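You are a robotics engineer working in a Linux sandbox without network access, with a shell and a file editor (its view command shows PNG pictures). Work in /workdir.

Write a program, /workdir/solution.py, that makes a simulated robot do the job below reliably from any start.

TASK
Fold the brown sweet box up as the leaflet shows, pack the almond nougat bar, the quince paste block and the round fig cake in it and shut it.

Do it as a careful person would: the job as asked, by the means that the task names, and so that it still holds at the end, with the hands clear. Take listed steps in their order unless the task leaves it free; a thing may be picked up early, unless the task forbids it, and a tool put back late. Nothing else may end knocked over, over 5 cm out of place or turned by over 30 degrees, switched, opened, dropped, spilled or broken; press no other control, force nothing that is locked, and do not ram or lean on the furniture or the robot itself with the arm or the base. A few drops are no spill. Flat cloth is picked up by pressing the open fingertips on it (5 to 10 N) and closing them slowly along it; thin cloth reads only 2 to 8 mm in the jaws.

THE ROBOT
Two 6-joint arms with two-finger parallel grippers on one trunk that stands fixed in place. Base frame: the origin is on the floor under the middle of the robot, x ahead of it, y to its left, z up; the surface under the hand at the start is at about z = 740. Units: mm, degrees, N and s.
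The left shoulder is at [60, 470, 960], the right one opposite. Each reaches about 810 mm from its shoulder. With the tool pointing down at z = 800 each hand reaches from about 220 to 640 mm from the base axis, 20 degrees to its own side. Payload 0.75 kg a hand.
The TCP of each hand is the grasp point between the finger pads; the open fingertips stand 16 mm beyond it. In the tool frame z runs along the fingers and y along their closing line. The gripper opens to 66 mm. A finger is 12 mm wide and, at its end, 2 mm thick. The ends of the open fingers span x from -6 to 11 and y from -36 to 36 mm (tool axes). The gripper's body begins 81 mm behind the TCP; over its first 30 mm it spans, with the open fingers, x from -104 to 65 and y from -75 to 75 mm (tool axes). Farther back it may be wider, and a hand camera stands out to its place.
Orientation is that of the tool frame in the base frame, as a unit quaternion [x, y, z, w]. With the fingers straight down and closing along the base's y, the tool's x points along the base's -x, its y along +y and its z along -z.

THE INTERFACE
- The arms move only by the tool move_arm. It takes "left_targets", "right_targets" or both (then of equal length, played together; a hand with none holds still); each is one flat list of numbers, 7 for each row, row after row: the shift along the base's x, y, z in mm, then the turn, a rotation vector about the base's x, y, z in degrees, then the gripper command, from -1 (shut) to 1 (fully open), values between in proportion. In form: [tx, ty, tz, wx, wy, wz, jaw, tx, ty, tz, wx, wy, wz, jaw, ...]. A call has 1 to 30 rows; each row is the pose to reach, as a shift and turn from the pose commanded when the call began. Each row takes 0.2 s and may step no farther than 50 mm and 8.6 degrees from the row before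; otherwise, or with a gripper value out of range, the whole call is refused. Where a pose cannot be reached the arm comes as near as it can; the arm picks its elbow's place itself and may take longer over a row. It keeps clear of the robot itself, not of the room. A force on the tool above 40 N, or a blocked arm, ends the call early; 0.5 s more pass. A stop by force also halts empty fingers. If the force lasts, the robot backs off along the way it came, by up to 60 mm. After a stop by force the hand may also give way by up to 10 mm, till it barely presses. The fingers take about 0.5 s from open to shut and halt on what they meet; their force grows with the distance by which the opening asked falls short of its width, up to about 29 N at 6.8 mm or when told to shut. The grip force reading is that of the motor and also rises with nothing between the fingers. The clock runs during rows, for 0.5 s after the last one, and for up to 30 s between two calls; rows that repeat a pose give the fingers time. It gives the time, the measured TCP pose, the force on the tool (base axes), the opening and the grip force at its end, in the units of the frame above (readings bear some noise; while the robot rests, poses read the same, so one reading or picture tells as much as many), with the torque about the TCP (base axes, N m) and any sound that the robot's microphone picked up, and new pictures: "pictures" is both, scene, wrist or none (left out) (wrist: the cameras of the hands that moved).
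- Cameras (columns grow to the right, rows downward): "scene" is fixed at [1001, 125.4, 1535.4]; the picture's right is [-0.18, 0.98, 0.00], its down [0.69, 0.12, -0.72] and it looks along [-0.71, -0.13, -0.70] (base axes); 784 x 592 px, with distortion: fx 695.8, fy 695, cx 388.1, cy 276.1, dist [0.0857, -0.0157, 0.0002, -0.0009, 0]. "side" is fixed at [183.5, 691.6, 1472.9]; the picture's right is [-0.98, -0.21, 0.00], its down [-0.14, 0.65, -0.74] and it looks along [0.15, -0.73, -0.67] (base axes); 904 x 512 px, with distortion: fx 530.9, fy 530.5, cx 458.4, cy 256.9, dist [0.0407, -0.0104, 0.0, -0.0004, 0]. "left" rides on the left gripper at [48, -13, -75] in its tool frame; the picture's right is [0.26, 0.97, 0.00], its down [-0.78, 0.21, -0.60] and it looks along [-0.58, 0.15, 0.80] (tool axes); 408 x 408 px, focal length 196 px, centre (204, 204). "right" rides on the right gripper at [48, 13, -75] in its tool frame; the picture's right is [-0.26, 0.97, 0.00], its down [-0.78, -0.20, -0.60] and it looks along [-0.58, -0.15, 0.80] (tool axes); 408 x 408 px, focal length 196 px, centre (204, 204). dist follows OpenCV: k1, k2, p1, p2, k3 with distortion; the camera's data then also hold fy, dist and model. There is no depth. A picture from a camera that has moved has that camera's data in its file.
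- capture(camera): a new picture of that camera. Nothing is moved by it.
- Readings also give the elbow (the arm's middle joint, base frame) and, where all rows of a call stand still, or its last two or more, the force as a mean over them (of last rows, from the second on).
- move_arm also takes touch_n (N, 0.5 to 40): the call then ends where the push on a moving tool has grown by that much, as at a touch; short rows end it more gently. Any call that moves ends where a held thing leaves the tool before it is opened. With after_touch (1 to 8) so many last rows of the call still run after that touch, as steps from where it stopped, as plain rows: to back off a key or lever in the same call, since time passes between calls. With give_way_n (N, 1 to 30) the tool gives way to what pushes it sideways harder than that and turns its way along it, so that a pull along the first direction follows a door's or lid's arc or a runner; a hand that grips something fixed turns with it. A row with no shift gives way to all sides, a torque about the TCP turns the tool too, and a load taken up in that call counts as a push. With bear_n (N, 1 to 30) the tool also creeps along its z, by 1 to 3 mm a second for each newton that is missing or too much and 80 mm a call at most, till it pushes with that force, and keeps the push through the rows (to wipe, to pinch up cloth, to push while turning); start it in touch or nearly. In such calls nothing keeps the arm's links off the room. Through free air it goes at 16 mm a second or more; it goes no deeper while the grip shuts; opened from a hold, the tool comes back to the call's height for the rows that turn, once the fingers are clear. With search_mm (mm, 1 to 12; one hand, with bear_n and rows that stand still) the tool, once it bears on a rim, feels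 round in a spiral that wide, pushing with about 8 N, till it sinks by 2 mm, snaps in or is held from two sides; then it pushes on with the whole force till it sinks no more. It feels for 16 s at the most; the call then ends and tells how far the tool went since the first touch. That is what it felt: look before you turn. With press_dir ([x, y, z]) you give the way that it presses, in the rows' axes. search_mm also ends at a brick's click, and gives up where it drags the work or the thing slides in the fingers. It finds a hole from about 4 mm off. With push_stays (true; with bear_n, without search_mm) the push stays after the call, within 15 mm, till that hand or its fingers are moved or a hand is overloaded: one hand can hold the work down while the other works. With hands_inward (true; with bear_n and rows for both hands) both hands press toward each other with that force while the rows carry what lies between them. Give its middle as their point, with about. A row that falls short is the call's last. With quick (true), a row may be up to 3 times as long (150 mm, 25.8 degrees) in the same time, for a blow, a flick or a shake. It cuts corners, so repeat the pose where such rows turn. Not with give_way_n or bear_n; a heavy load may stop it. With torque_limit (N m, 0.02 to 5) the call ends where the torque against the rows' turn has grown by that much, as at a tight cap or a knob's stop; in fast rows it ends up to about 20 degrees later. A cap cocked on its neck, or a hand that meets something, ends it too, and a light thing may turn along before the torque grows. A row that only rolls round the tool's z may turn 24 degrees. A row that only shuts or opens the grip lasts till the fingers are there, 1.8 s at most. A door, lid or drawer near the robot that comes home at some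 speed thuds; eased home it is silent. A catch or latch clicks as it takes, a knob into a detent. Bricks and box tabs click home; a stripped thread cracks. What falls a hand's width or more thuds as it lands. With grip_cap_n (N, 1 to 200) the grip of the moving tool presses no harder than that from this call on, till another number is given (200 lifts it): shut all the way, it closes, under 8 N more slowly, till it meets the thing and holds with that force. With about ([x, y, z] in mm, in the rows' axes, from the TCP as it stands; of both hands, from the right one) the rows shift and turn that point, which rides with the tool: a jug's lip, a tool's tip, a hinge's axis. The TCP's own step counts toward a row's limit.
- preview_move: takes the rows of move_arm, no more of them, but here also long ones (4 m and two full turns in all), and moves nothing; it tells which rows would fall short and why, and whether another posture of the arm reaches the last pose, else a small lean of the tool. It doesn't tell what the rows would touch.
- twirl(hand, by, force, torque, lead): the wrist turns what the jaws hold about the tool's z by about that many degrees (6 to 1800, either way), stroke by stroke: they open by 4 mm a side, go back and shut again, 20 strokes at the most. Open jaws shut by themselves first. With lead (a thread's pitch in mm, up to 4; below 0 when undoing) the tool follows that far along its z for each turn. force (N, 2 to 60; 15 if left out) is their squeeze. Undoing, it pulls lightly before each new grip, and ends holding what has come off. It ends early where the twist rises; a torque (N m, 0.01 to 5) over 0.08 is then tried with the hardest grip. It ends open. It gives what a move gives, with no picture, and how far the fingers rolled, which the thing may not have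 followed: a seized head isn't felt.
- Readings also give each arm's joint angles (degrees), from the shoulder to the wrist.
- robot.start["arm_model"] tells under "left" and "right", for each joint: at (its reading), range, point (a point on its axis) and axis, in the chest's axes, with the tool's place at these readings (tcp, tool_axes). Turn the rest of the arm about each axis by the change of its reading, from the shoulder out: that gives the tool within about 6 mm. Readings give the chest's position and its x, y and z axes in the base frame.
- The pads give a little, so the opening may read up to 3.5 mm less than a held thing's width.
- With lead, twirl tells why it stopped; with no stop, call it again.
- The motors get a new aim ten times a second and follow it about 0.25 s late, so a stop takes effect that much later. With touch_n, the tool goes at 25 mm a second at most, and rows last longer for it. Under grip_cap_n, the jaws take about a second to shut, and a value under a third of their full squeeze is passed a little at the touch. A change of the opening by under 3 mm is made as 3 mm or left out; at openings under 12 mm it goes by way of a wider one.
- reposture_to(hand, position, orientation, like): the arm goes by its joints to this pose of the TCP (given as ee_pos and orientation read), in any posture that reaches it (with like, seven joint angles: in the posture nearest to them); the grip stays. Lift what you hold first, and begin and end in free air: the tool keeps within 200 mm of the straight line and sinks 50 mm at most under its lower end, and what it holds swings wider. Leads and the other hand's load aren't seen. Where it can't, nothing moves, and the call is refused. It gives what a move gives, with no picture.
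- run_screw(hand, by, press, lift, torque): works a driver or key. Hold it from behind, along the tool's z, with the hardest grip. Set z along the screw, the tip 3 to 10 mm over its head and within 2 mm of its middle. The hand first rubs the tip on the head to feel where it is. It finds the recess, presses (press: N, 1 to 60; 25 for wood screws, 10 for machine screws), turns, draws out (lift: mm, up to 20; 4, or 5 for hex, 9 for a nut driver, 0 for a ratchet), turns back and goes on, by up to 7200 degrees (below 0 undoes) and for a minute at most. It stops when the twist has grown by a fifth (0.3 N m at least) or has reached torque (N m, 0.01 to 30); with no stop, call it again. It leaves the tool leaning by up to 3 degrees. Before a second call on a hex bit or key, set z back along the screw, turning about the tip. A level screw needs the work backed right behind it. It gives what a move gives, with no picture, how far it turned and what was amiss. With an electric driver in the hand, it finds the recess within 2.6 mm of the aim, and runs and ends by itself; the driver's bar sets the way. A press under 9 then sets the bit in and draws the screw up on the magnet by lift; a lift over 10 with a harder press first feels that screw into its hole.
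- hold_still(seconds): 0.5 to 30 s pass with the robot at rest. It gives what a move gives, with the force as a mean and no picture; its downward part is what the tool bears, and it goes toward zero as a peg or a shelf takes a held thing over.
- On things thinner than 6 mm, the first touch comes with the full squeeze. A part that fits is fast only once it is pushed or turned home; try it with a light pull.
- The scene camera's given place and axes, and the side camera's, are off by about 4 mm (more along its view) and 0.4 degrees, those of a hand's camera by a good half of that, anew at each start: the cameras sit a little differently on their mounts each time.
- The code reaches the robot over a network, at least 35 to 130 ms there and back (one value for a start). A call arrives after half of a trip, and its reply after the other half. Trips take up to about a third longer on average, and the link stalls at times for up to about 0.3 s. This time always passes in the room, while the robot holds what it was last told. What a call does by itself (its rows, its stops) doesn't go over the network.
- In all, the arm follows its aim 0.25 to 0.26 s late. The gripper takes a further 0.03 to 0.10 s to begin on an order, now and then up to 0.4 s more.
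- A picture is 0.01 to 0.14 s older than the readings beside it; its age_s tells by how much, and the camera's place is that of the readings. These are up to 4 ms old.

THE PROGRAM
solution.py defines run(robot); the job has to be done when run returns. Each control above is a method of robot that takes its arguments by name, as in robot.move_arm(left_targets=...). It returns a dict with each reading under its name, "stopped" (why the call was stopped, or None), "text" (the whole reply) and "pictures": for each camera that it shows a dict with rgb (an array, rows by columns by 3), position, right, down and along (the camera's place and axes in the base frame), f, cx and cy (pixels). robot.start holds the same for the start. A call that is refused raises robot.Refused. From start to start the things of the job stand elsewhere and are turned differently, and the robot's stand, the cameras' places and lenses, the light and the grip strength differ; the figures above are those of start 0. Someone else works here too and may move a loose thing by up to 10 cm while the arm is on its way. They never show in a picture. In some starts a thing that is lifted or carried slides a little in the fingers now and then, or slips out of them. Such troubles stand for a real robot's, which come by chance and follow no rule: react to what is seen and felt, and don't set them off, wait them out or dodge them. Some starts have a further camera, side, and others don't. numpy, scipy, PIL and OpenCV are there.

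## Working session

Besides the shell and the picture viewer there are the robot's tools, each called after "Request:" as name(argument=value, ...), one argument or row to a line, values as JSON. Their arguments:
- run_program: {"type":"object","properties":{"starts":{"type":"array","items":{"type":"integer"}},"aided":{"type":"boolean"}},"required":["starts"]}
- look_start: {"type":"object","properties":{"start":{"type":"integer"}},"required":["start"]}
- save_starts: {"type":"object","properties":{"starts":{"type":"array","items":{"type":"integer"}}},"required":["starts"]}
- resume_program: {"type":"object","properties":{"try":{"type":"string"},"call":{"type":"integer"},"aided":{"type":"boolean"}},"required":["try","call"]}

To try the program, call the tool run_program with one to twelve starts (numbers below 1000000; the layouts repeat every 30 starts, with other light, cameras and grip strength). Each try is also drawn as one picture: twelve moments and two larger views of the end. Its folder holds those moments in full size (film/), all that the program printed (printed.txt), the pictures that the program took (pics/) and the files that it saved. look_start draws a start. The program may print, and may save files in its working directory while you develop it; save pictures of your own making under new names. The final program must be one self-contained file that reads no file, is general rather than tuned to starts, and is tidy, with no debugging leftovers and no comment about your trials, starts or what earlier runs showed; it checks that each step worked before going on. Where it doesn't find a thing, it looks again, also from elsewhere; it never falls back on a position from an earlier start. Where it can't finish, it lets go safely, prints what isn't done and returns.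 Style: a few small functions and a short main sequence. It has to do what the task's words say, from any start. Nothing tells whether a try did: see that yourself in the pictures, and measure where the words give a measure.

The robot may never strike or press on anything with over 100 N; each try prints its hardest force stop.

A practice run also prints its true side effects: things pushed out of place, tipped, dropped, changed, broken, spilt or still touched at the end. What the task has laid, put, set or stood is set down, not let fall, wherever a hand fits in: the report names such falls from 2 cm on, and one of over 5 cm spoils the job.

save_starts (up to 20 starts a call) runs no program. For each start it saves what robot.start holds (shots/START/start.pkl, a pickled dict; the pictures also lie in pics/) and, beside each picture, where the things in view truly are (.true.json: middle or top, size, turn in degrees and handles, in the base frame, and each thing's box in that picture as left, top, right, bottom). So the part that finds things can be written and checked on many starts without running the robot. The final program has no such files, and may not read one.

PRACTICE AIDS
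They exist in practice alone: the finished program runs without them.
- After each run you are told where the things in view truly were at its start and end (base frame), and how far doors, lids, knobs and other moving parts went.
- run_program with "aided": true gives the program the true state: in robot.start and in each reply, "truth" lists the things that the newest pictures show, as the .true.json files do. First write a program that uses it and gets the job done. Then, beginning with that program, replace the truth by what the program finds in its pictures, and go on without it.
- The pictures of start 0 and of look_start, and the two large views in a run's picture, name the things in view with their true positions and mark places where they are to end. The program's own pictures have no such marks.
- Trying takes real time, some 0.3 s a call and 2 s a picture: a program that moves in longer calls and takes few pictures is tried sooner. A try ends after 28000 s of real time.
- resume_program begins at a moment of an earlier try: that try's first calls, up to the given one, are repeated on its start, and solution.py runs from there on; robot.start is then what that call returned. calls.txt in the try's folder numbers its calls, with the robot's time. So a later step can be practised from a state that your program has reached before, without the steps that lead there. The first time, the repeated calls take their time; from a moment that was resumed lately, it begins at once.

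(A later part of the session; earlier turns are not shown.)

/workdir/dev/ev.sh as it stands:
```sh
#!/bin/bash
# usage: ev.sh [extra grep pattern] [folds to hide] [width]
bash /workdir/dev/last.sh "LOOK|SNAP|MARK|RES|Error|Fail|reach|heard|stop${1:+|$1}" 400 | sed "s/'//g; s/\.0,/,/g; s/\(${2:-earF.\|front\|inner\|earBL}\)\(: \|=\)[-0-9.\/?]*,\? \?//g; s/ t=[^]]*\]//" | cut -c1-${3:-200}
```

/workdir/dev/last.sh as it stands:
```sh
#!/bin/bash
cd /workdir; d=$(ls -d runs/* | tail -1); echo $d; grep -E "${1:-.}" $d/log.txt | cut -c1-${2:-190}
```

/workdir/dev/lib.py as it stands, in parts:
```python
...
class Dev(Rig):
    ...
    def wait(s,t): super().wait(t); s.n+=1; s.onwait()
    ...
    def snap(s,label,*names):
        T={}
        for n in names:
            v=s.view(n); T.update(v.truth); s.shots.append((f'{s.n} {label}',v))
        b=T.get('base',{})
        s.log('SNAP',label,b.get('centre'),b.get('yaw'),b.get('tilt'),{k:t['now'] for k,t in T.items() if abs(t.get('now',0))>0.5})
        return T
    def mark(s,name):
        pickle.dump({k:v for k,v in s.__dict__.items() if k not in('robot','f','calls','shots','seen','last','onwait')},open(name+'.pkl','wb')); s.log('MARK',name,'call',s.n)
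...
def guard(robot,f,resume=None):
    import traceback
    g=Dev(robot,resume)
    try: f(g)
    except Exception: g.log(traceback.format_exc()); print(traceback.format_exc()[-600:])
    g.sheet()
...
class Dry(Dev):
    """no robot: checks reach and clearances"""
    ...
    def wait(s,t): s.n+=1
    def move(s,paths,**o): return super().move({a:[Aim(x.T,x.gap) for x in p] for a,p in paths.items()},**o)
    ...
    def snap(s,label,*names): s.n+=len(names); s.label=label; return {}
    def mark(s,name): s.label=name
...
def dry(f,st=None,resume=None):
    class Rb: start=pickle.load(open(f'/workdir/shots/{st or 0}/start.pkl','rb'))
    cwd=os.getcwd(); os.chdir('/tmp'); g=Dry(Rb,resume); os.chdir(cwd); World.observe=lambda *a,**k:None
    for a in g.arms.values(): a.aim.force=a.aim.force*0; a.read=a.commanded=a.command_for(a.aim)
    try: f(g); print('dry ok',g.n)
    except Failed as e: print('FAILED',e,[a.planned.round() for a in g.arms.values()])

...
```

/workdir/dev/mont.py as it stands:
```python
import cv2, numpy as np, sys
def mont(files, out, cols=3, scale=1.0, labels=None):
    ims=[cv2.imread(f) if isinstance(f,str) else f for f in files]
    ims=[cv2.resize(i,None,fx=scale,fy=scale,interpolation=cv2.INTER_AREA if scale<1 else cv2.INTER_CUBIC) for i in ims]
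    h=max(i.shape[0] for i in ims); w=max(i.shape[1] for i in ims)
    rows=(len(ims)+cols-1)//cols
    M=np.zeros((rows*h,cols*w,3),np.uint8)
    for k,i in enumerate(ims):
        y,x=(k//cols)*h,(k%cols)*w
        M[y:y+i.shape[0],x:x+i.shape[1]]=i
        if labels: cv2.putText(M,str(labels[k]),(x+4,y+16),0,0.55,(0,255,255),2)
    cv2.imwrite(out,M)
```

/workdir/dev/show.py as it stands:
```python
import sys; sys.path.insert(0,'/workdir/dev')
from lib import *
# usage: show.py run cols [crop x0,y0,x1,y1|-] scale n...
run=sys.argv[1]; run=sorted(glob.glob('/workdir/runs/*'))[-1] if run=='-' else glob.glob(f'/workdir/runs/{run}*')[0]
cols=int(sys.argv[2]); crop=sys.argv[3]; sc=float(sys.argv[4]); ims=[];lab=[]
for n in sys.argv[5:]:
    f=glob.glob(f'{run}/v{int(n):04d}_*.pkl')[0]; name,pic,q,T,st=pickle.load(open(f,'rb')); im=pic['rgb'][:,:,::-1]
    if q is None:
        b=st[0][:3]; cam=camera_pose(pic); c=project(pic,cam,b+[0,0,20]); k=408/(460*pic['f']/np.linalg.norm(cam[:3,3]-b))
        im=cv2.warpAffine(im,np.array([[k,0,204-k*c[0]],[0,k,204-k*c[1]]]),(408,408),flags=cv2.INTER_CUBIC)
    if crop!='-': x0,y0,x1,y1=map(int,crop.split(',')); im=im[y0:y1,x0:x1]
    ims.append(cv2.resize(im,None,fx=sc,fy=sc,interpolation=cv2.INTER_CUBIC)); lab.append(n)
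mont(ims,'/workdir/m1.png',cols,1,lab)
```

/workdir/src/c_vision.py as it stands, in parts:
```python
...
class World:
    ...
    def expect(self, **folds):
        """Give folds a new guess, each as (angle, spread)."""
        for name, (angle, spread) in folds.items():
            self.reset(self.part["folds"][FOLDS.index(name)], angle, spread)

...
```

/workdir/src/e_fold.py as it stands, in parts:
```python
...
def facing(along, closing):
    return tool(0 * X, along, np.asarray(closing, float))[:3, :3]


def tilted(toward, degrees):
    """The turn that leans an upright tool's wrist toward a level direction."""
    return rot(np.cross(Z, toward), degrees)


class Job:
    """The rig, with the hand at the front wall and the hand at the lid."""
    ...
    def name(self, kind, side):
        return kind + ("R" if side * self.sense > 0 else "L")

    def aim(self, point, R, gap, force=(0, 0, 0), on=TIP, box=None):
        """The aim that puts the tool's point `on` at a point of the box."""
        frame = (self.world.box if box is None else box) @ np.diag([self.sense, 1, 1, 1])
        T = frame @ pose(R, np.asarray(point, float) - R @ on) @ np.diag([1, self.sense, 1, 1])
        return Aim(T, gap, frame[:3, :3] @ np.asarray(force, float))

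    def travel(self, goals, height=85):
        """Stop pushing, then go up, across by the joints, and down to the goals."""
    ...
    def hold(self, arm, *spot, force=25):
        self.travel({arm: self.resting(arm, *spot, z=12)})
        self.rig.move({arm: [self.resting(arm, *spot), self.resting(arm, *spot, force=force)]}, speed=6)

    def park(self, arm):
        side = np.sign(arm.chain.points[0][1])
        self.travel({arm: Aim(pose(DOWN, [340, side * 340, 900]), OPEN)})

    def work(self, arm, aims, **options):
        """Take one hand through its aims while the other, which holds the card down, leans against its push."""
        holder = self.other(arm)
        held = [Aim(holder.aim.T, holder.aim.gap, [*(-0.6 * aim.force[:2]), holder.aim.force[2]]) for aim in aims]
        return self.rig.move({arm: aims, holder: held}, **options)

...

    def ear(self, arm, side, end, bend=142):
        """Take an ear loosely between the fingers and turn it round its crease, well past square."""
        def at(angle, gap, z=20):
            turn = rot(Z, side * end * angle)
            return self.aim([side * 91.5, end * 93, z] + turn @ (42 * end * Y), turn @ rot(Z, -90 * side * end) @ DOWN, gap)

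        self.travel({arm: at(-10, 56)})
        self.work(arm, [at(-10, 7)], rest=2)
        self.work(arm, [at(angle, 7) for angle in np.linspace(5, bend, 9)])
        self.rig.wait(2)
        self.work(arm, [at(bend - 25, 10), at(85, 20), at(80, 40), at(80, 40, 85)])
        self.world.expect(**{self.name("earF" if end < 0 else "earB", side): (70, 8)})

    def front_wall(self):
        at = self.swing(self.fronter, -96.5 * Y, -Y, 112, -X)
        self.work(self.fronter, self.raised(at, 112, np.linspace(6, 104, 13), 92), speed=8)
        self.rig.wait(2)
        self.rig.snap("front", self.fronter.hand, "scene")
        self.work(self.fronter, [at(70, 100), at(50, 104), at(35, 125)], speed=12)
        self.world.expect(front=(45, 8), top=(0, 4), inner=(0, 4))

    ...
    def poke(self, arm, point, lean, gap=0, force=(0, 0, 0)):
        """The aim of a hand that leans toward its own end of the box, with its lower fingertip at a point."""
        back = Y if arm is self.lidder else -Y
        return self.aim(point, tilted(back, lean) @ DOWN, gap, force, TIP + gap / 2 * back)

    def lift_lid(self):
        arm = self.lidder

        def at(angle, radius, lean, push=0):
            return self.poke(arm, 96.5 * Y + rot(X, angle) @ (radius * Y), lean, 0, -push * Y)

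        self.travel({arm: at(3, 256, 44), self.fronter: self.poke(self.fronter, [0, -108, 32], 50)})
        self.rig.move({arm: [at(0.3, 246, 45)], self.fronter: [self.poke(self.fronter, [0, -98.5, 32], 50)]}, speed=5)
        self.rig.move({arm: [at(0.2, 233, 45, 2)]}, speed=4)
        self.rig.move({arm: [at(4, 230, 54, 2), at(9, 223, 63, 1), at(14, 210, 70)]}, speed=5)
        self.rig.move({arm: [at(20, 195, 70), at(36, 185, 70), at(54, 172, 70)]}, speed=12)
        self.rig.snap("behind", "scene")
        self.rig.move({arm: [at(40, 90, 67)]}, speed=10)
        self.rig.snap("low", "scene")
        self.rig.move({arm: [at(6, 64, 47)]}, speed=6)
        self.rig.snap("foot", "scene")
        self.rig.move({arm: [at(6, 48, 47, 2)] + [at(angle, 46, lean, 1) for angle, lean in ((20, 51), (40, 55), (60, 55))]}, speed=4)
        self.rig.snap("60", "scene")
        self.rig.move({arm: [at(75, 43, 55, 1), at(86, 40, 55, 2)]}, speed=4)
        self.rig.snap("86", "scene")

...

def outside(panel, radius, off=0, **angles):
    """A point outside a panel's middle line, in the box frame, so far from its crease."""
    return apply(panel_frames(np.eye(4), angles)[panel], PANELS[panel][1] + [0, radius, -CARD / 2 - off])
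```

View /workdir/runs/038_start19/sheet.png

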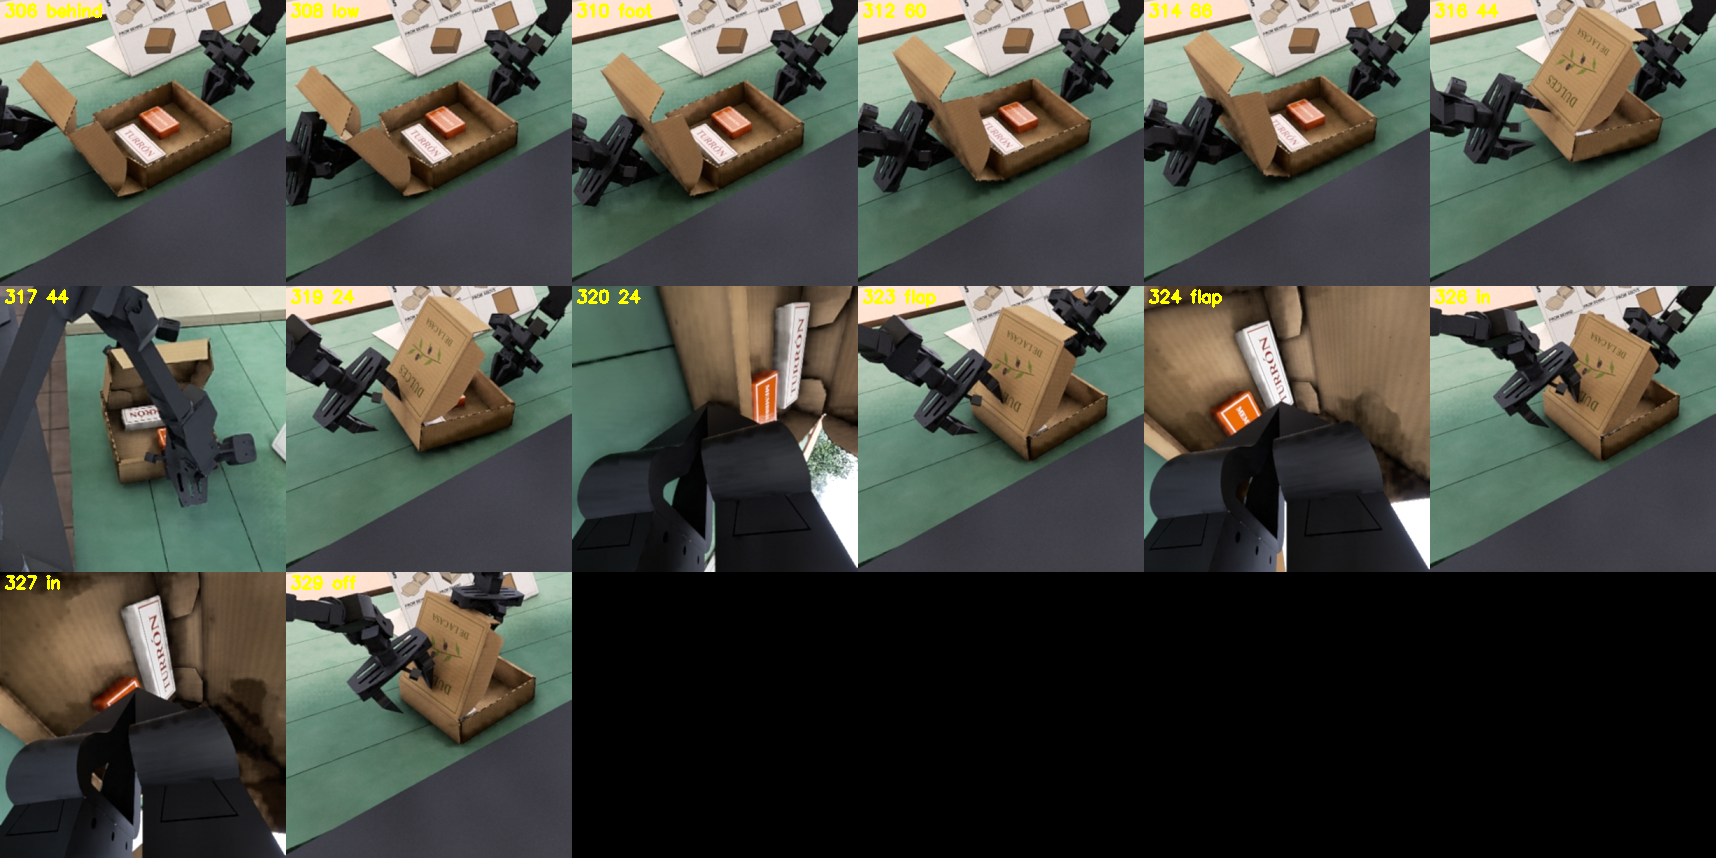

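```bash
cd /workdir; bash dev/ev.sh "  [lr] " "front\|inner\|top" 260; python dev/show.py - 3 60,40,360,340 2 316 319 326 329 312 314
```

```text
runs/038_start19
[301   l 18 tip [ -1.5 353.9  13.5] miss [-1.5  1.8  0.1] w 0.0 26.3 F [-2.5 -0.2  1.8]  
[301   r 18 tip [  -0.9 -106.4   31.4] miss [-0.9  1.6 -0.6] w 0.0 25.7 F [-1.6 -0.9  2.7]  
[302   l 4 tip [ -0.4 343.8   1.2] miss [-0.4  1.3 -0.1] w 0.0 25.8 F [-1.1  0.7  1.7]  
[302   r 4 tip [  1.  -98.9  32.1] miss [ 1.  -0.4  0.1] w 0.0 25.9 F [-2.  -0.6  1.4]  
[303   l 4 tip [  0.3 331.8   1.1] miss [0.3 2.3 0.3] w 0.0 25.5 F [-2.   3.5  1.8]  
[304   l 14 tip [ -0.8 300.8  50.1] miss [-0.8  0.5 -0.7] w 0.0 25.7 F [-2.8  0.1  2.4]  
[305   l 13 tip [  0.7 199.5 138. ] miss [ 0.7  1.9 -1.1] w 0.0 25.3 F [-0.6  2.2 -2.8]  
[306 SNAP behind [372, -44, 741.0] 1.0 0 {lid: 49.1, flap: 66.5, wingR: 86.7, wingL: 87.8, sideR: 88.3, sideL: 88.2, back: 18.5, earBR: 77.5, earBL: 76.8}
[307   l 9 tip [  2.7 169.7  57.3] miss [ 2.7  4.2 -0.6] w 0.0 25.6 F [-1.6  3.   2.3]  
[308 SNAP low [372, -44, 741.0] 1.0 0 {lid: 42.8, back: 19.7, wingR: 86.7, wingL: 87.8, earBR: 78.1, earBL: 77.7, flap: 66.5, sideR: 88.3, sideL: 88.2}
[309   l 9 tip [  2.5 162.1   8.5] miss [2.5 1.9 1.8] w 0.0 25.5 F [-2.4  3.   2.2]  
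[310 SNAP foot [372, -44, 741.0] 1.0 0 {back: 21.2, lid: 53.2, earBR: 78.8, earBL: 78.6, wingR: 86.7, wingL: 87.8, sideR: 88.3, sideL: 88.2, flap: 66.5}
[311   l 17 tip [ 11.  134.6  31.9] miss [11.  15.1 -8. ] w 0.0 25.6 F [ 0.2 10.2 -3.7]  
[312 SNAP 60 [379, -49, 749.0] 0.0 4 {back: 25.5, earBR: 80.3, earBL: 80.2, lid: 47.1, wingR: 86.7, wingL: 87.8, sideR: 88.1, sideL: 88.1, flap: 66.5}
[313   l 6 tip [ 21.6 124.8  31.2] miss [21.6 25.5 -8.7] w 0.0 25.7 F [-2.7 17.9  1.6]  
[314 SNAP 86 [387, -56, 745.0] -2.0 2 {back: 38.6, earBR: 83.7, earBL: 83.7, lid: 36.3, wingR: 86.7, wingL: 87.8, sideR: 88, sideL: 88, flap: 66.5}
[314 MARK lifted call 314
[315   l 15 tip [18.7 94.4 67.9] miss [18.7 15.   0.8] w 65.4 0.1 F [-1.5 12.5 -0.2]  
[317 SNAP 44 [390, -52, 764.0] -2.0 13 {back: 90.5, earBL: 90.3, earBR: 90.3, lid: 27.4, sideR: 88.4, sideL: 88.4, wingL: 87.7, wingR: 86.7, flap: 66.4}
[318   l 8 tip [ 38.5 102.8  57.1] miss [38.5 31.7 -2.1] w 63.8 0.1 F [-1.7 22.4  5.4]  
[320 SNAP 24 [402, -59, 753.0] -7.0 7 {back: 90.8, earBL: 98, earBR: 98, lid: 27.6, sideR: 88.4, sideL: 88.4, wingL: 87.7, wingR: 86.7, flap: 66.4}
[321   r 12 tip [ -1.3 -98.4 120.5] miss [-1.3  0.  -0.9] w 0.0 25.7 F [-1.3 -1.2  0.3]  
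[322   r 13 tip [  0.5 -75.7 101.5] miss [ 0.5  0.1 -0.4] w 0.0 25.5 F [-2.1 -0.9  1.1]  
[324 SNAP flap [378, -94, 741.0] 4.0 0 {back: 84.9, earBR: 89.2, earBL: 89.2, lid: 34.4, flap: 66.4, wingL: 87.6, wingR: 86.6, sideL: 88.5, sideR: 88.5}
[325   r 14 tip [ -0.7 -83.3  57.4] miss [-0.7 -0.8 -1.3] w 0.0 26.0 F [-1.7 -2.   1.9]  
[325   l 14 tip [ 1.5 61.8 61.3] miss [ 1.5 -5.5  9.2] w 66.1 0.0 F [-3.4  5.5  6.8]  
[327 SNAP in [378, -94, 741.0] 4.0 0 {back: 90.5, earBR: 90, earBL: 90, lid: 39.2, sideL: 88.5, flap: 89.5, wingL: 87.6, sideR: 88.5, wingR: 86.6}
[328   r 10 tip [  9.5 -80.2 114.6] miss [ 9.5 -2.2 14.6] w 0.0 26.0 F [ -7.5 -12.5  15.7]  
[329 SNAP off [385, -100, 741.0] 6.0 0 {back: 87.9, earBR: 89.4, flap: 92.7, lid: 27.3, earBL: 89.4, wingL: 87.6, wingR: 86.6, sideL: 88.5, sideR: 88.5}
[330   r 14 tip [ 22.4 -77.7  98.5] miss [0. 0. 0.] w 0.0 25.3 F [ 0.7 -1.2  3.8] stopped in row 13 (right hand): the force on the tool passed its limit at 41 N (the readings are from after the stop); the commanded pose is now the measured one 
[330   l 14 tip [13.  78.7 58.5] miss [0. 0. 0.] w 65.4 0.1 F [-0.1  2.   3.8] stopped in row 13 (right hand): the force on the tool passed its limit at 41 N (the readings are from after the stop); the commanded pose is now the measured one 
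    raise Failed(reply["stopped"])
lib.Failed: stopped in row 13 (right hand): the force on the tool passed its limit at 41 N (the readings are from after the stop); the commanded pose is now the measured one
```

View /workdir/m1.png

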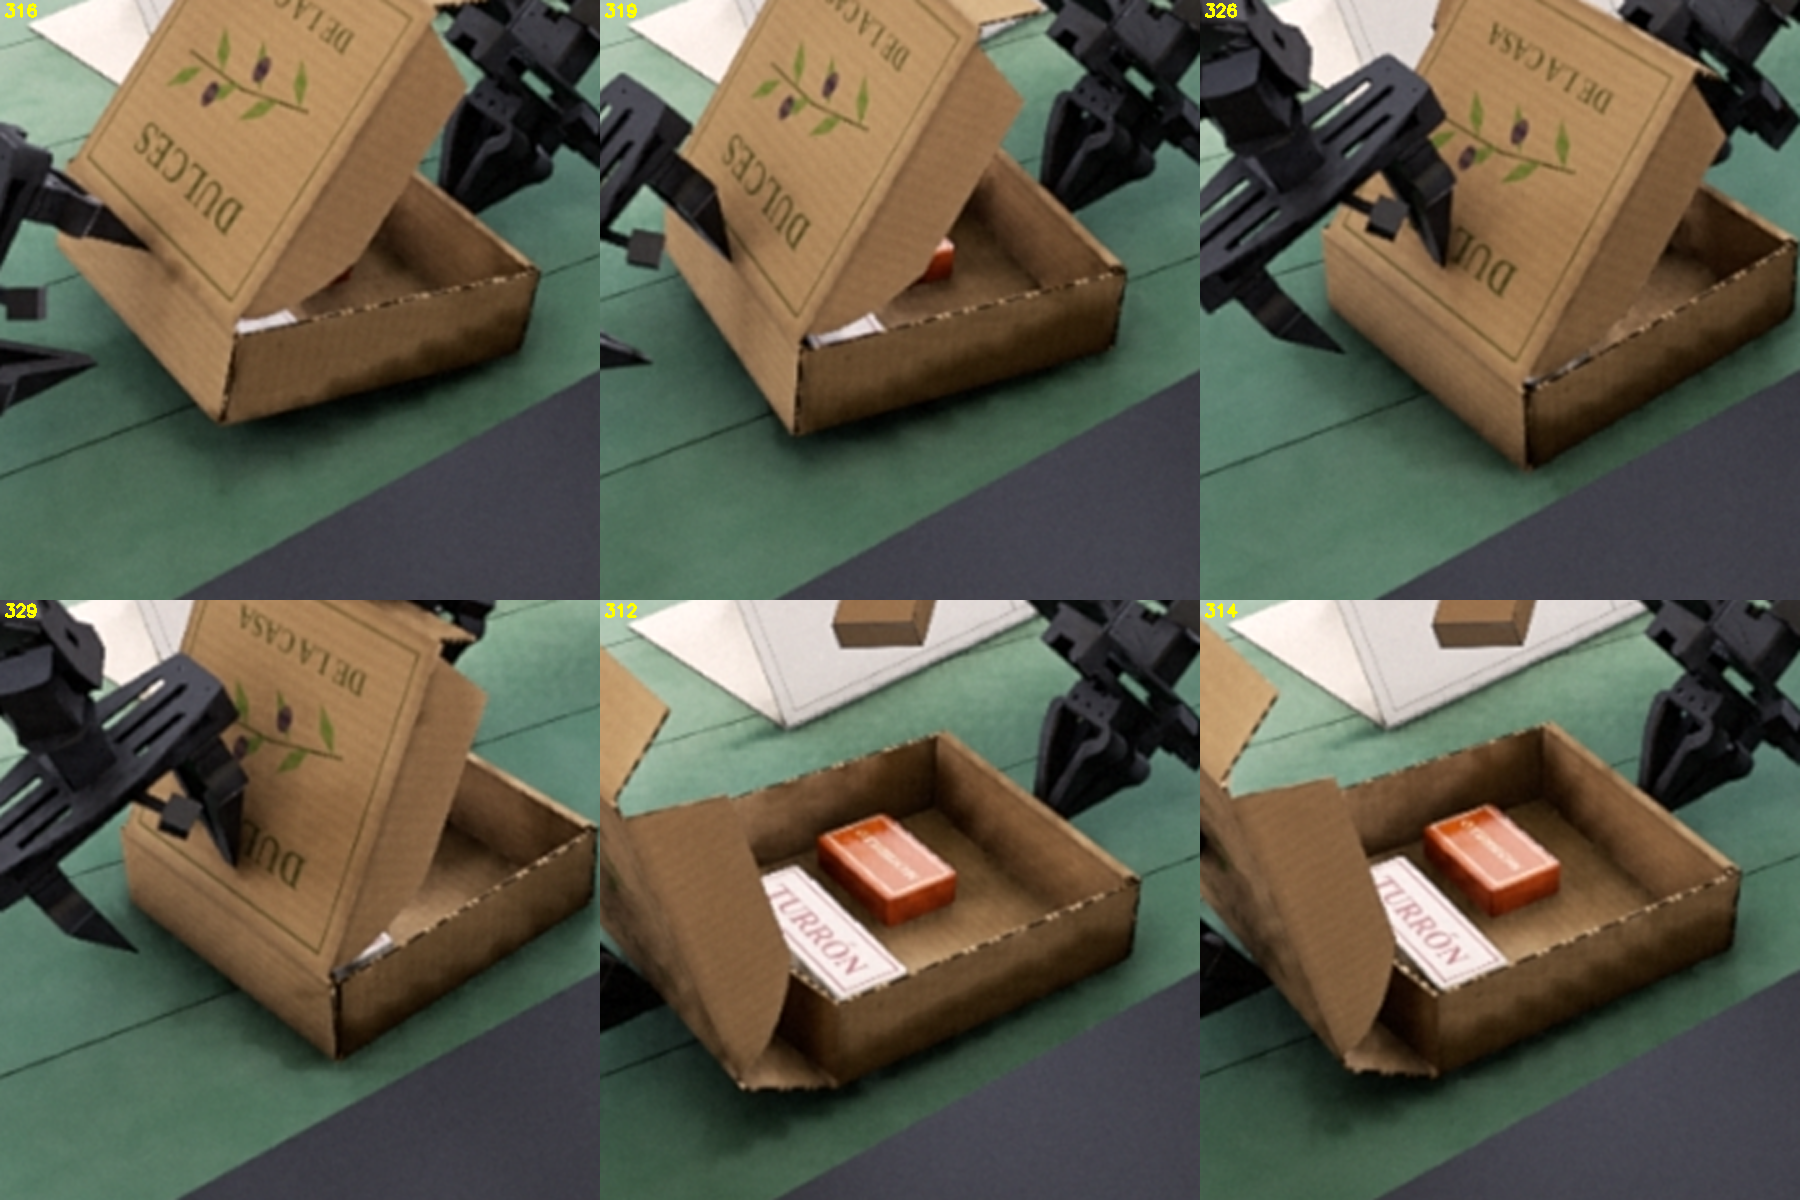

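```bash
cd /workdir
python - <<'E'
import re
s=open('src/e_fold.py').read()
old=s[s.index('    def ear(self'):s.index('    def front_wall')]
new='''    def ear(self, arm, side, end, bend=142, start=-10):
        """Take an ear loosely between the fingers and turn it round its crease, well past square."""
        def at(angle, gap, above=0):
            turn, out = rot(Z, side * end * angle), np.interp(angle, [100, 140], [0, end > 0])
            return self.aim([side * 91.5, end * 93, 20 + 14 * out + above] + turn @ ((42 + 8 * out) * end * Y),
                            turn @ rot(Z, -90 * side * end) @ DOWN, gap)

        self.travel({arm: at(start, 56)})
        self.work(arm, [at(start, 7)], rest=2)
        self.work(arm, [at(angle, 7) for angle in np.linspace(start + 15, bend, 9)])
        self.rig.wait(2)
        self.rig.snap("ear", arm.hand)
        self.work(arm, [at(bend - 25, 10), at(85, 20), at(80, 40), at(80, 40, 65)])
        self.world.expect(**{self.name("earF" if end < 0 else "earB", side): (70, 8)})

'''
s=s.replace(old,new)
old=s[s.index('    def lift_lid(self'):s.index('def outside(')]
new='''    def fence(self, y, z, tilt=40, force=(0, 0, 0)):
        """The aim of the front hand with both fingertips side by side at a place on the box's middle line."""
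        return self.aim([0, y, z], tilted(-Y, tilt) @ facing(-Z, X), OPEN, force, TIP + 5.5 * X)

    def lift_lid(self):
        arm = self.lidder

        def at(angle, radius, lean, push=0):
            return self.poke(arm, 96.5 * Y + rot(X, angle) @ (radius * Y), lean, 0, -push * Y)

        self.travel({arm: at(3, 256, 44), self.fronter: self.fence(-108, 38)})
        self.rig.move({arm: [at(0.3, 246, 45)], self.fronter: [self.fence(-98.5, 38)]}, speed=5)
        self.rig.move({arm: [at(0.2, 233, 45, 2)]}, speed=4)
        self.rig.move({arm: [at(4, 230, 54, 2), at(9, 223, 63, 1), at(14, 210, 70)]}, speed=5)
        self.rig.move({arm: [at(20, 195, 70), at(36, 185, 70), at(54, 172, 70)]}, speed=12)
        self.rig.snap("behind", "scene")
        self.rig.move({arm: [at(48, 90, 67)]}, speed=10)
        self.rig.snap("low", "scene")
        self.rig.move({arm: [at(45, 50, 60)]}, speed=6)
        self.rig.snap("foot", "scene")
        self.rig.move({arm: [at(60, 44, 55), at(75, 42, 55, 1), at(87, 40, 55, 1)]}, speed=4)
        self.rig.snap("86", "scene")

    def shut(self):
        H, F = self.lidder, self.fronter

        def roll(opening):
            return self.poke(H, [0, 98.5, 40], opening + 11.5, OPEN)

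        def on_flap(opening, flap, off=0):
            return self.fence(*outside("flap", 26, off, back=90, lid=90 - opening, flap=flap)[1:], 50)

        self.rig.move({H: [roll(44)]}, speed=3, rest=3)
        self.rig.snap("44", "scene")
        self.rig.move({H: [roll(a) for a in np.linspace(42, 24, 8)]})
        self.rig.snap("24", "scene", F.hand)
        self.rig.move({F: [self.fence(-130, 70), self.fence(-125, 115, 50), on_flap(24, 60, 10)]}, speed=12)
        self.rig.move({F: [on_flap(24, a) for a in np.linspace(65, 106, 5)]}, speed=3)
        self.rig.snap("flap", "scene", F.hand)
        steps = np.linspace(22, 10, 7)
        self.rig.move({F: [on_flap(a, 106) for a in steps], H: [roll(a) for a in steps]}, speed=4)
        self.rig.snap("in", "scene", F.hand)
        self.rig.move({F: [self.fence(-108, 70, 45), self.fence(-108, 115, 25), self.fence(-72, 110, 15)]}, speed=10)
        self.rig.snap("off", "scene")
        self.rig.move({F: [self.fence(-72, 58, 15), self.fence(-72, 57, 15, -8 * Z)], H: [roll(3)] * 2}, speed=4)
        self.rig.wait(3)
        self.rig.snap("pressed", "scene", F.hand)


'''
s=s.replace(old,new)
open('src/e_fold.py','w').write(s)
E
cat > solution.py <<'E'
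import sys; sys.path.insert(0,'/workdir/dev')
from lib import *
def main(g):
    j=Job(g); F,H=j.fronter,j.lidder
    j.park(H)
    j.hold(F,0,-45,22)
    for s in(1,-1): j.ear(H,s,1,155,77)
    g.snap('ears','scene'); g.mark('ears')
    j.lift_lid(); g.mark('lifted')
    j.shut(); g.mark('shut')
    g.move({H:[j.poke(H,[0,112,60],20,OPEN)]},speed=5); g.snap('H off','scene'); j.park(H); j.park(F); g.wait(5)
    g.snap('end','scene','side')
P='/workdir/runs/033_start19/slid3.pkl'
def run(robot): guard(robot,main,P)
if __name__=='__main__': Dry.verbose=0; dry(main,19,P)
E
python solution.py
```

```text
FAILED the left hand cannot reach [447.   8. 792.] [array([ 50.,  68.,  28.,  -0.,  85., 112.]), array([ 43.,  38.,  97.,  32.,  36., 106.])]
```

```bash
cd /workdir; sed -i 's/    j.park(H)$/    j.slide(370,5,0,{F:(0,-20,20),H:(0,260,20)})/' solution.py; python solution.py
```

```text
dry 296 ear l [-69.  41.  43.] q [61. 38. 84. -1. 57. -5.] {'hands': 8}
dry 299 ear l [-43.  94. 104.] q [54. 26. 93. -1. 59. 64.] {'hands': 15}
dry ok 337
```

```bash
cd /workdir; sed -i 's/j.hold(F,0,-45,22)/j.hold(F,15,-45,27,force=12)/' solution.py; python solution.py
```

```text
dry 296 ear l [-69.  41.  43.] q [61. 38. 84. -1. 57. -5.] {'hands': 13}
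dry ok 337
```

Request:
resume_program(
  try="033_start19",
  call=279,
  aided=true,
)

```text
start 19: the program ran to its end; ended at 664 s after 58 calls; force stops 0; side effects: fig cake on the floor; fig cake was dropped, not set down; picture: runs/039_start19/film.png
truly, at the start (base frame, mm): brown sweet box middle [404.0, -196.0, 741.0], turned -3.0 degrees; almond nougat bar middle [308.0, -535.0, 750.0], turned -124.0 degrees; brown sweet box inside top [404.0, -194.0, 743.0], turned -3.0 degrees; quince paste block middle [447.0, -585.0, 751.0], turned -19.0 degrees; round fig cake middle [399.0, 275.0, 751.0], turned 48.0 degrees; brown sweet box left lid wing middle [307.0, 54.0, 741.0], turned to 0.0 degrees (shut 90.0, open 0.0); brown sweet box left back ear middle [292.0, -68.0, 741.0], turned to 0.0 degrees (shut 90.0, open 0.0); brown sweet box lid middle [415.0, 45.0, 741.0], turned to 0.0 degrees (shut 90.0, open 0.0); brown sweet box back wall middle [409.0, -72.0, 741.0], turned to -0.0 degrees (shut 90.0, open 0.0); brown sweet box left side middle [286.0, -190.0, 741.0], turned to 0.0 degrees (shut 90.0, open 0.0); brown sweet box lid flap middle [420.0, 159.0, 741.0], turned to 0.0 degrees (shut 90.0, open 0.0); brown sweet box right lid wing middle [523.0, 44.0, 741.0], turned to 0.0 degrees (shut 90.0, open 0.0); brown sweet box right back ear middle [527.0, -79.0, 741.0], turned to 0.0 degrees (shut 90.0, open 0.0); brown sweet box inner wall middle [395.0, -378.0, 741.0], turned to -0.0 degrees (shut 90.0, open 0.0); brown sweet box wall top middle [396.0, -349.0, 741.0], turned to -0.0 degrees (shut 90.0, open 0.0); brown sweet box front wall middle [398.0, -319.0, 741.0], turned to -0.0 degrees (shut 90.0, open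 0.0)
truly, at the end (base frame, mm): brown sweet box middle [392.0, -171.0, 741.0], turned 9.0 degrees; almond nougat bar middle [308.0, -535.0, 750.0], turned -124.0 degrees; brown sweet box inside top [391.0, -169.0, 743.0], turned 9.0 degrees; quince paste block middle [447.0, -585.0, 751.0], turned -19.0 degrees; brown sweet box wall top middle [407.0, -263.0, 795.0], turned to 77.6 degrees (shut 90.0, open 0.0); brown sweet box front wall middle [407.0, -266.0, 768.0], turned to 89.6 degrees (shut 90.0, open 0.0); brown sweet box inner wall middle [406.0, -259.0, 770.0], turned to 101.4 degrees (shut 90.0, open 0.0); brown sweet box left side middle [301.0, -185.0, 768.0], turned to 88.8 degrees (shut 90.0, open 0.0); brown sweet box right side middle [483.0, -156.0, 768.0], turned to 88.6 degrees (shut 90.0, open 0.0); brown sweet box lid flap middle [353.0, 69.0, 937.0], turned to 66.1 degrees (shut 90.0, open 0.0); brown sweet box left back ear middle [314.0, -86.0, 769.0], turned to 85.0 degrees (shut 90.0, open 0.0); brown sweet box back wall middle [373.0, -55.0, 759.0], turned to 40.6 degrees (shut 90.0, open 0.0); brown sweet box right back ear middle [438.0, -66.0, 769.0], turned to 85.1 degrees (shut 90.0, open 0.0); brown sweet box lid middle [360.0, 22.0, 847.0], turned to 10.2 degrees (shut 90.0, open 0.0); brown sweet box left lid wing middle [276.0, -6.0, 863.0], turned to 87.6 degrees (shut 90.0, open 0.0); sweet box leaflet middle [720.0, -313.0, 873.0], turned -84.0 degrees
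truly, parts that move: brown sweet box left lid wing turns from 90 (shut) to 0 (open) degrees: 0 at the start, 0 to 87.8 on the way, 87.6 at the end; brown sweet box left back ear turns from 90 (shut) to 0 (open) degrees: 0 at the start, 0 to 142.2 on the way, 85 at the end; brown sweet box lid turns from 90 (shut) to 0 (open) degrees: 0 at the start, 0 to 21.3 on the way, 10.2 at the end; brown sweet box back wall turns from 90 (shut) to 0 (open) degrees: -0 at the start, -1 to 90.8 on the way, 40.6 at the end; brown sweet box left side turns from 90 (shut) to 0 (open) degrees: 0 at the start, 0 to 88.8 on the way, 88.8 at the end; brown sweet box lid flap turns from 90 (shut) to 0 (open) degrees: 0 at the start, 0 to 66.2 on the way, 66.1 at the end; brown sweet box right lid wing turns from 90 (shut) to 0 (open) degrees: 0 at the start, 0 to 86.7 on the way, 86.7 at the end; brown sweet box right back ear turns from 90 (shut) to 0 (open) degrees: 0 at the start, 0 to 147.1 on the way, 85.1 at the end
```

```bash
cd /workdir; bash dev/ev.sh "" "front\|inner" 230
```

```text
runs/039_start19
[285 LOOK box [374.1   2.4   0.6] err [ 4.5 -1.3 -0.3] top=85/76.0 lid=0/2.5 flap=68/66.2 sideR=91/88.5 earFR=90/? earBR=75/77.2 wingR=89/86.7 sideL=90/88.6 earFL=90/89.6 earBL=72/75.9 wingL=93/87.8
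[292 SNAP ear [369, -7, 741.0] 1.0 0 {earBR: 147.1, top: 77.6, sideR: 88.5, back: 0.7, sideL: 88.6, earBL: 75.8, wingR: 86.7, lid: 4.8, wingL: 87.8, flap: 66.2}
[298 SNAP ear [369, -8, 741.0] 1.0 0 {earBL: 142.2, top: 77.6, sideL: 88.6, sideR: 88.6, back: 0.7, earBR: 85.1, wingL: 87.8, lid: 4.8, wingR: 86.7, flap: 66.2}
[300 SNAP ears [369, -8, 741.0] 1.0 0 {top: 77.6, earBL: 82.6, sideR: 88.6, back: 0.7, sideL: 88.6, earBR: 85.1, wingL: 87.7, lid: 4.8, wingR: 86.7, flap: 66.2}
[300 MARK ears call 300
[306 SNAP behind [369, 4, 742.0] 0.0 0 {top: 77.6, lid: 17.9, flap: 66.2, wingR: 86.7, wingL: 87.7, sideR: 88.6, sideL: 88.6, back: 41.9, earBR: 85, earBL: 85.0}
[308 SNAP low [370, 4, 742.0] 0.0 0 {top: 77.6, lid: 20.3, back: 41.8, wingR: 86.7, earBR: 85, wingL: 87.7, earBL: 85, flap: 66.1, sideR: 88.6, sideL: 88.6}
[310 SNAP foot [370, 4, 741.0] 0.0 0 {top: 77.6, back: 48.1, earBR: 85.8, lid: 21.3, earBL: 85.8, wingR: 86.7, wingL: 87.7, sideR: 88.6, sideL: 88.6, flap: 66.1}
[312 SNAP 86 [371, 3, 743.0] 0.0 1 {back: 83.9, top: 77.6, earBR: 89.1, earBL: 89.1, lid: 12.1, wingL: 87.7, sideR: 88.6, sideL: 88.6, flap: 66.1}
[312 MARK lifted call 312
[314 SNAP 44 [378, -2, 769.0] -1.0 17 {top: 77.6, back: 90.5, earBR: 90.4, earBL: 90.2, lid: 11.6, sideR: 88.6, sideL: 88.6, wingL: 87.7, flap: 66.1}
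[317 SNAP 24 [384, -12, 761.0] -2.0 12 {top: 77.6, back: 90.5, earBR: 92, earBL: 91.9, lid: 11.5, sideR: 88.6, sideL: 88.6, wingL: 87.7, flap: 66.1}
[321 SNAP flap [401, -52, 778.0] 17.0 22 {back: 84.9, earBR: 89.2, top: 77.6, earBL: 89.2, sideL: 88.6, sideR: 88.6, lid: 11.1, wingL: 87.7, flap: 66.1}
[324 SNAP in [403, -55, 769.0] 16.0 13 {back: 90.6, earBR: 94.5, sideL: 88.6, top: 77.6, earBL: 94.4, lid: 11.3, sideR: 88.6, wingL: 87.6, flap: 66.1}
[326 SNAP off [401, -56, 768.0] 16.0 12 {back: 90.8, earBR: 100.3, lid: 11.3, wingL: 87.6, top: 77.6, earBL: 100.2, sideL: 88.6, sideR: 88.6, flap: 66.1}
[330 SNAP pressed [392, -170, 741.0] 9.0 0 {back: 52.2, earBL: 86.4, earBR: 86.3, lid: 13, wingL: 87.6, sideL: 88.7, sideR: 88.6, flap: 66.1, top: 77.6, earFL: 89.6}
[330 MARK shut call 330
[332 SNAP H off [392, -170, 741.0] 9.0 0 {back: 49.2, earBL: 86.5, earBR: 86, lid: 12.8, wingL: 87.6, sideL: 88.8, sideR: 88.6, flap: 66.1, top: 77.6, earFL: 89.6}
[337 SNAP end [392, -171, 741.0] 9.0 0 {earFL: 89.6, top: 77.6, sideL: 88.8, sideR: 88.6, flap: 66.1, earBL: 85, back: 40.6, earBR: 85.1, lid: 10.2, wingL: 87.6}
```

View /workdir/runs/039_start19/sheet.png

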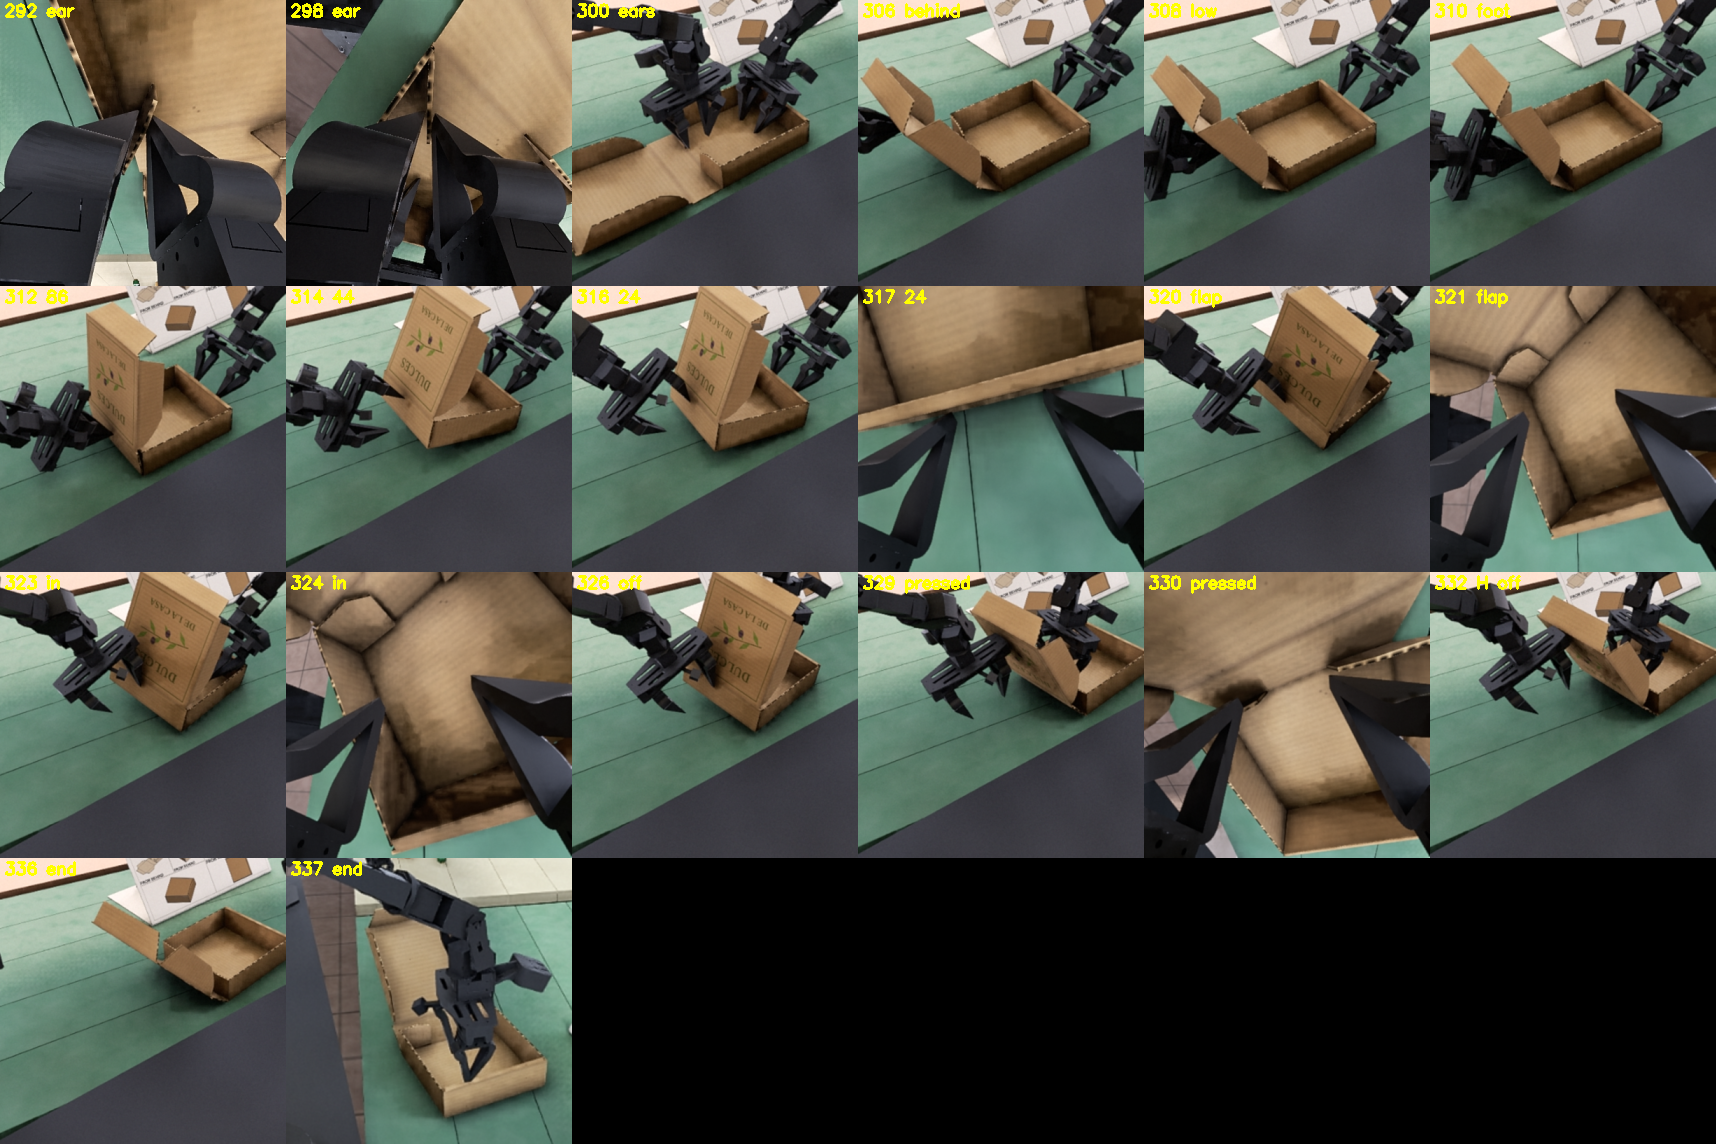

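```bash
cd /workdir
python - <<'E'
s=open('src/e_fold.py').read()
s=s.replace('''        def roll(opening):
            return self.poke(H, [0, 98.5, 40], opening + 11.5, OPEN)
''','''        def roll(opening, clamp=0, gap=OPEN):
            return self.poke(H, [0, 98.5, 40], opening + 11.5, gap, -clamp * Y)
''')
s=s.replace('''        self.rig.move({H: [roll(44)]}, speed=3, rest=3)
        self.rig.snap("44", "scene")
        self.rig.move({H: [roll(a) for a in np.linspace(42, 24, 8)]})
''','''        fence = self.fence(-98.5, 38, force=7 * Y)
        self.rig.move({H: [roll(44, 7, 0), roll(48, 7)], F: [fence] * 2}, speed=2, rest=1)
        self.rig.snap("44", "scene")
        self.rig.move({H: [roll(a, 7) for a in np.linspace(44, 24, 6)] + [roll(24)], F: [fence] * 6 + [Aim(fence.T, OPEN)]})
''')
open('src/e_fold.py','w').write(s)
E
cat > solution.py <<'E'
import sys; sys.path.insert(0,'/workdir/dev')
from lib import *
def main(g):
    j=Job(g); F,H=j.fronter,j.lidder
    j.shut(); g.mark('shut')
    g.move({H:[j.poke(H,[0,112,60],20,OPEN)]},speed=5); g.snap('H off','scene'); j.park(H); j.park(F); g.wait(5)
    g.snap('end','scene','side')
P='/workdir/runs/039_start19/lifted.pkl'
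def run(robot): guard(robot,main,P)
if __name__=='__main__': Dry.verbose=0; dry(main,19,P)
E
python solution.py
```

```text
dry ok 337
```

Request:
resume_program(
  try="039_start19",
  call=312,
  aided=true,
)

```text
start 19: the program ran to its end; ended at 665 s after 25 calls; force stops 0; side effects: fig cake on the floor; fig cake was dropped, not set down; picture: runs/040_start19/film.png
truly, at the start (base frame, mm): brown sweet box middle [404.0, -196.0, 741.0], turned -3.0 degrees; almond nougat bar middle [308.0, -535.0, 750.0], turned -124.0 degrees; brown sweet box inside top [404.0, -194.0, 743.0], turned -3.0 degrees; quince paste block middle [447.0, -585.0, 751.0], turned -19.0 degrees; round fig cake middle [399.0, 275.0, 751.0], turned 48.0 degrees; brown sweet box left lid wing middle [307.0, 54.0, 741.0], turned to 0.0 degrees (shut 90.0, open 0.0); brown sweet box left back ear middle [292.0, -68.0, 741.0], turned to 0.0 degrees (shut 90.0, open 0.0); brown sweet box lid middle [415.0, 45.0, 741.0], turned to 0.0 degrees (shut 90.0, open 0.0); brown sweet box back wall middle [409.0, -72.0, 741.0], turned to -0.0 degrees (shut 90.0, open 0.0); brown sweet box left side middle [286.0, -190.0, 741.0], turned to 0.0 degrees (shut 90.0, open 0.0); brown sweet box lid flap middle [420.0, 159.0, 741.0], turned to 0.0 degrees (shut 90.0, open 0.0); brown sweet box right lid wing middle [523.0, 44.0, 741.0], turned to 0.0 degrees (shut 90.0, open 0.0); brown sweet box right back ear middle [527.0, -79.0, 741.0], turned to 0.0 degrees (shut 90.0, open 0.0); brown sweet box inner wall middle [395.0, -378.0, 741.0], turned to -0.0 degrees (shut 90.0, open 0.0); brown sweet box wall top middle [396.0, -349.0, 741.0], turned to -0.0 degrees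 (shut 90.0, open 0.0); brown sweet box front wall middle [398.0, -319.0, 741.0], turned to -0.0 degrees (shut 90.0, open 0.0)
truly, at the end (base frame, mm): brown sweet box middle [369.0, -176.0, 741.0], turned 2.0 degrees; almond nougat bar middle [308.0, -535.0, 750.0], turned -124.0 degrees; brown sweet box inside top [369.0, -174.0, 743.0], turned 2.0 degrees; quince paste block middle [447.0, -585.0, 751.0], turned -19.0 degrees; brown sweet box wall top middle [372.0, -269.0, 795.0], turned to 77.9 degrees (shut 90.0, open 0.0); brown sweet box left front ear middle [309.0, -271.0, 769.0], turned to 89.6 degrees (shut 90.0, open 0.0); brown sweet box front wall middle [372.0, -273.0, 768.0], turned to 89.6 degrees (shut 90.0, open 0.0); brown sweet box inner wall middle [372.0, -266.0, 770.0], turned to 101.1 degrees (shut 90.0, open 0.0); brown sweet box left side middle [277.0, -179.0, 768.0], turned to 88.6 degrees (shut 90.0, open 0.0); brown sweet box right side middle [461.0, -173.0, 768.0], turned to 88.6 degrees (shut 90.0, open 0.0); brown sweet box lid flap middle [362.0, 70.0, 935.0], turned to 66.1 degrees (shut 90.0, open 0.0); brown sweet box left back ear middle [303.0, -82.0, 769.0], turned to 84.7 degrees (shut 90.0, open 0.0); brown sweet box right back ear middle [429.0, -78.0, 769.0], turned to 85.2 degrees (shut 90.0, open 0.0); brown sweet box back wall middle [365.0, -59.0, 759.0], turned to 39.9 degrees (shut 90.0, open 0.0); brown sweet box lid middle [363.0, 20.0, 845.0], turned to 9.9 degrees (shut 90.0, open 0.0); brown sweet box left lid wing middle [276.0, 4.0, 862.0], turned to 87.6 degrees (shut 90.0, open 0.0)
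truly, parts that move: brown sweet box left lid wing turns from 90 (shut) to 0 (open) degrees: 0 at the start, 0 to 87.8 on the way, 87.6 at the end; brown sweet box left back ear turns from 90 (shut) to 0 (open) degrees: 0 at the start, 0 to 142.2 on the way, 84.7 at the end; brown sweet box lid turns from 90 (shut) to 0 (open) degrees: 0 at the start, 0 to 21.3 on the way, 9.9 at the end; brown sweet box back wall turns from 90 (shut) to 0 (open) degrees: -0 at the start, -1 to 91.8 on the way, 39.9 at the end; brown sweet box left side turns from 90 (shut) to 0 (open) degrees: 0 at the start, 0 to 88.7 on the way, 88.6 at the end; brown sweet box lid flap turns from 90 (shut) to 0 (open) degrees: 0 at the start, 0 to 66.2 on the way, 66.1 at the end; brown sweet box right lid wing turns from 90 (shut) to 0 (open) degrees: 0 at the start, 0 to 86.7 on the way, 86.6 at the end; brown sweet box right back ear turns from 90 (shut) to 0 (open) degrees: 0 at the start, 0 to 147.1 on the way, 85.2 at the end
```

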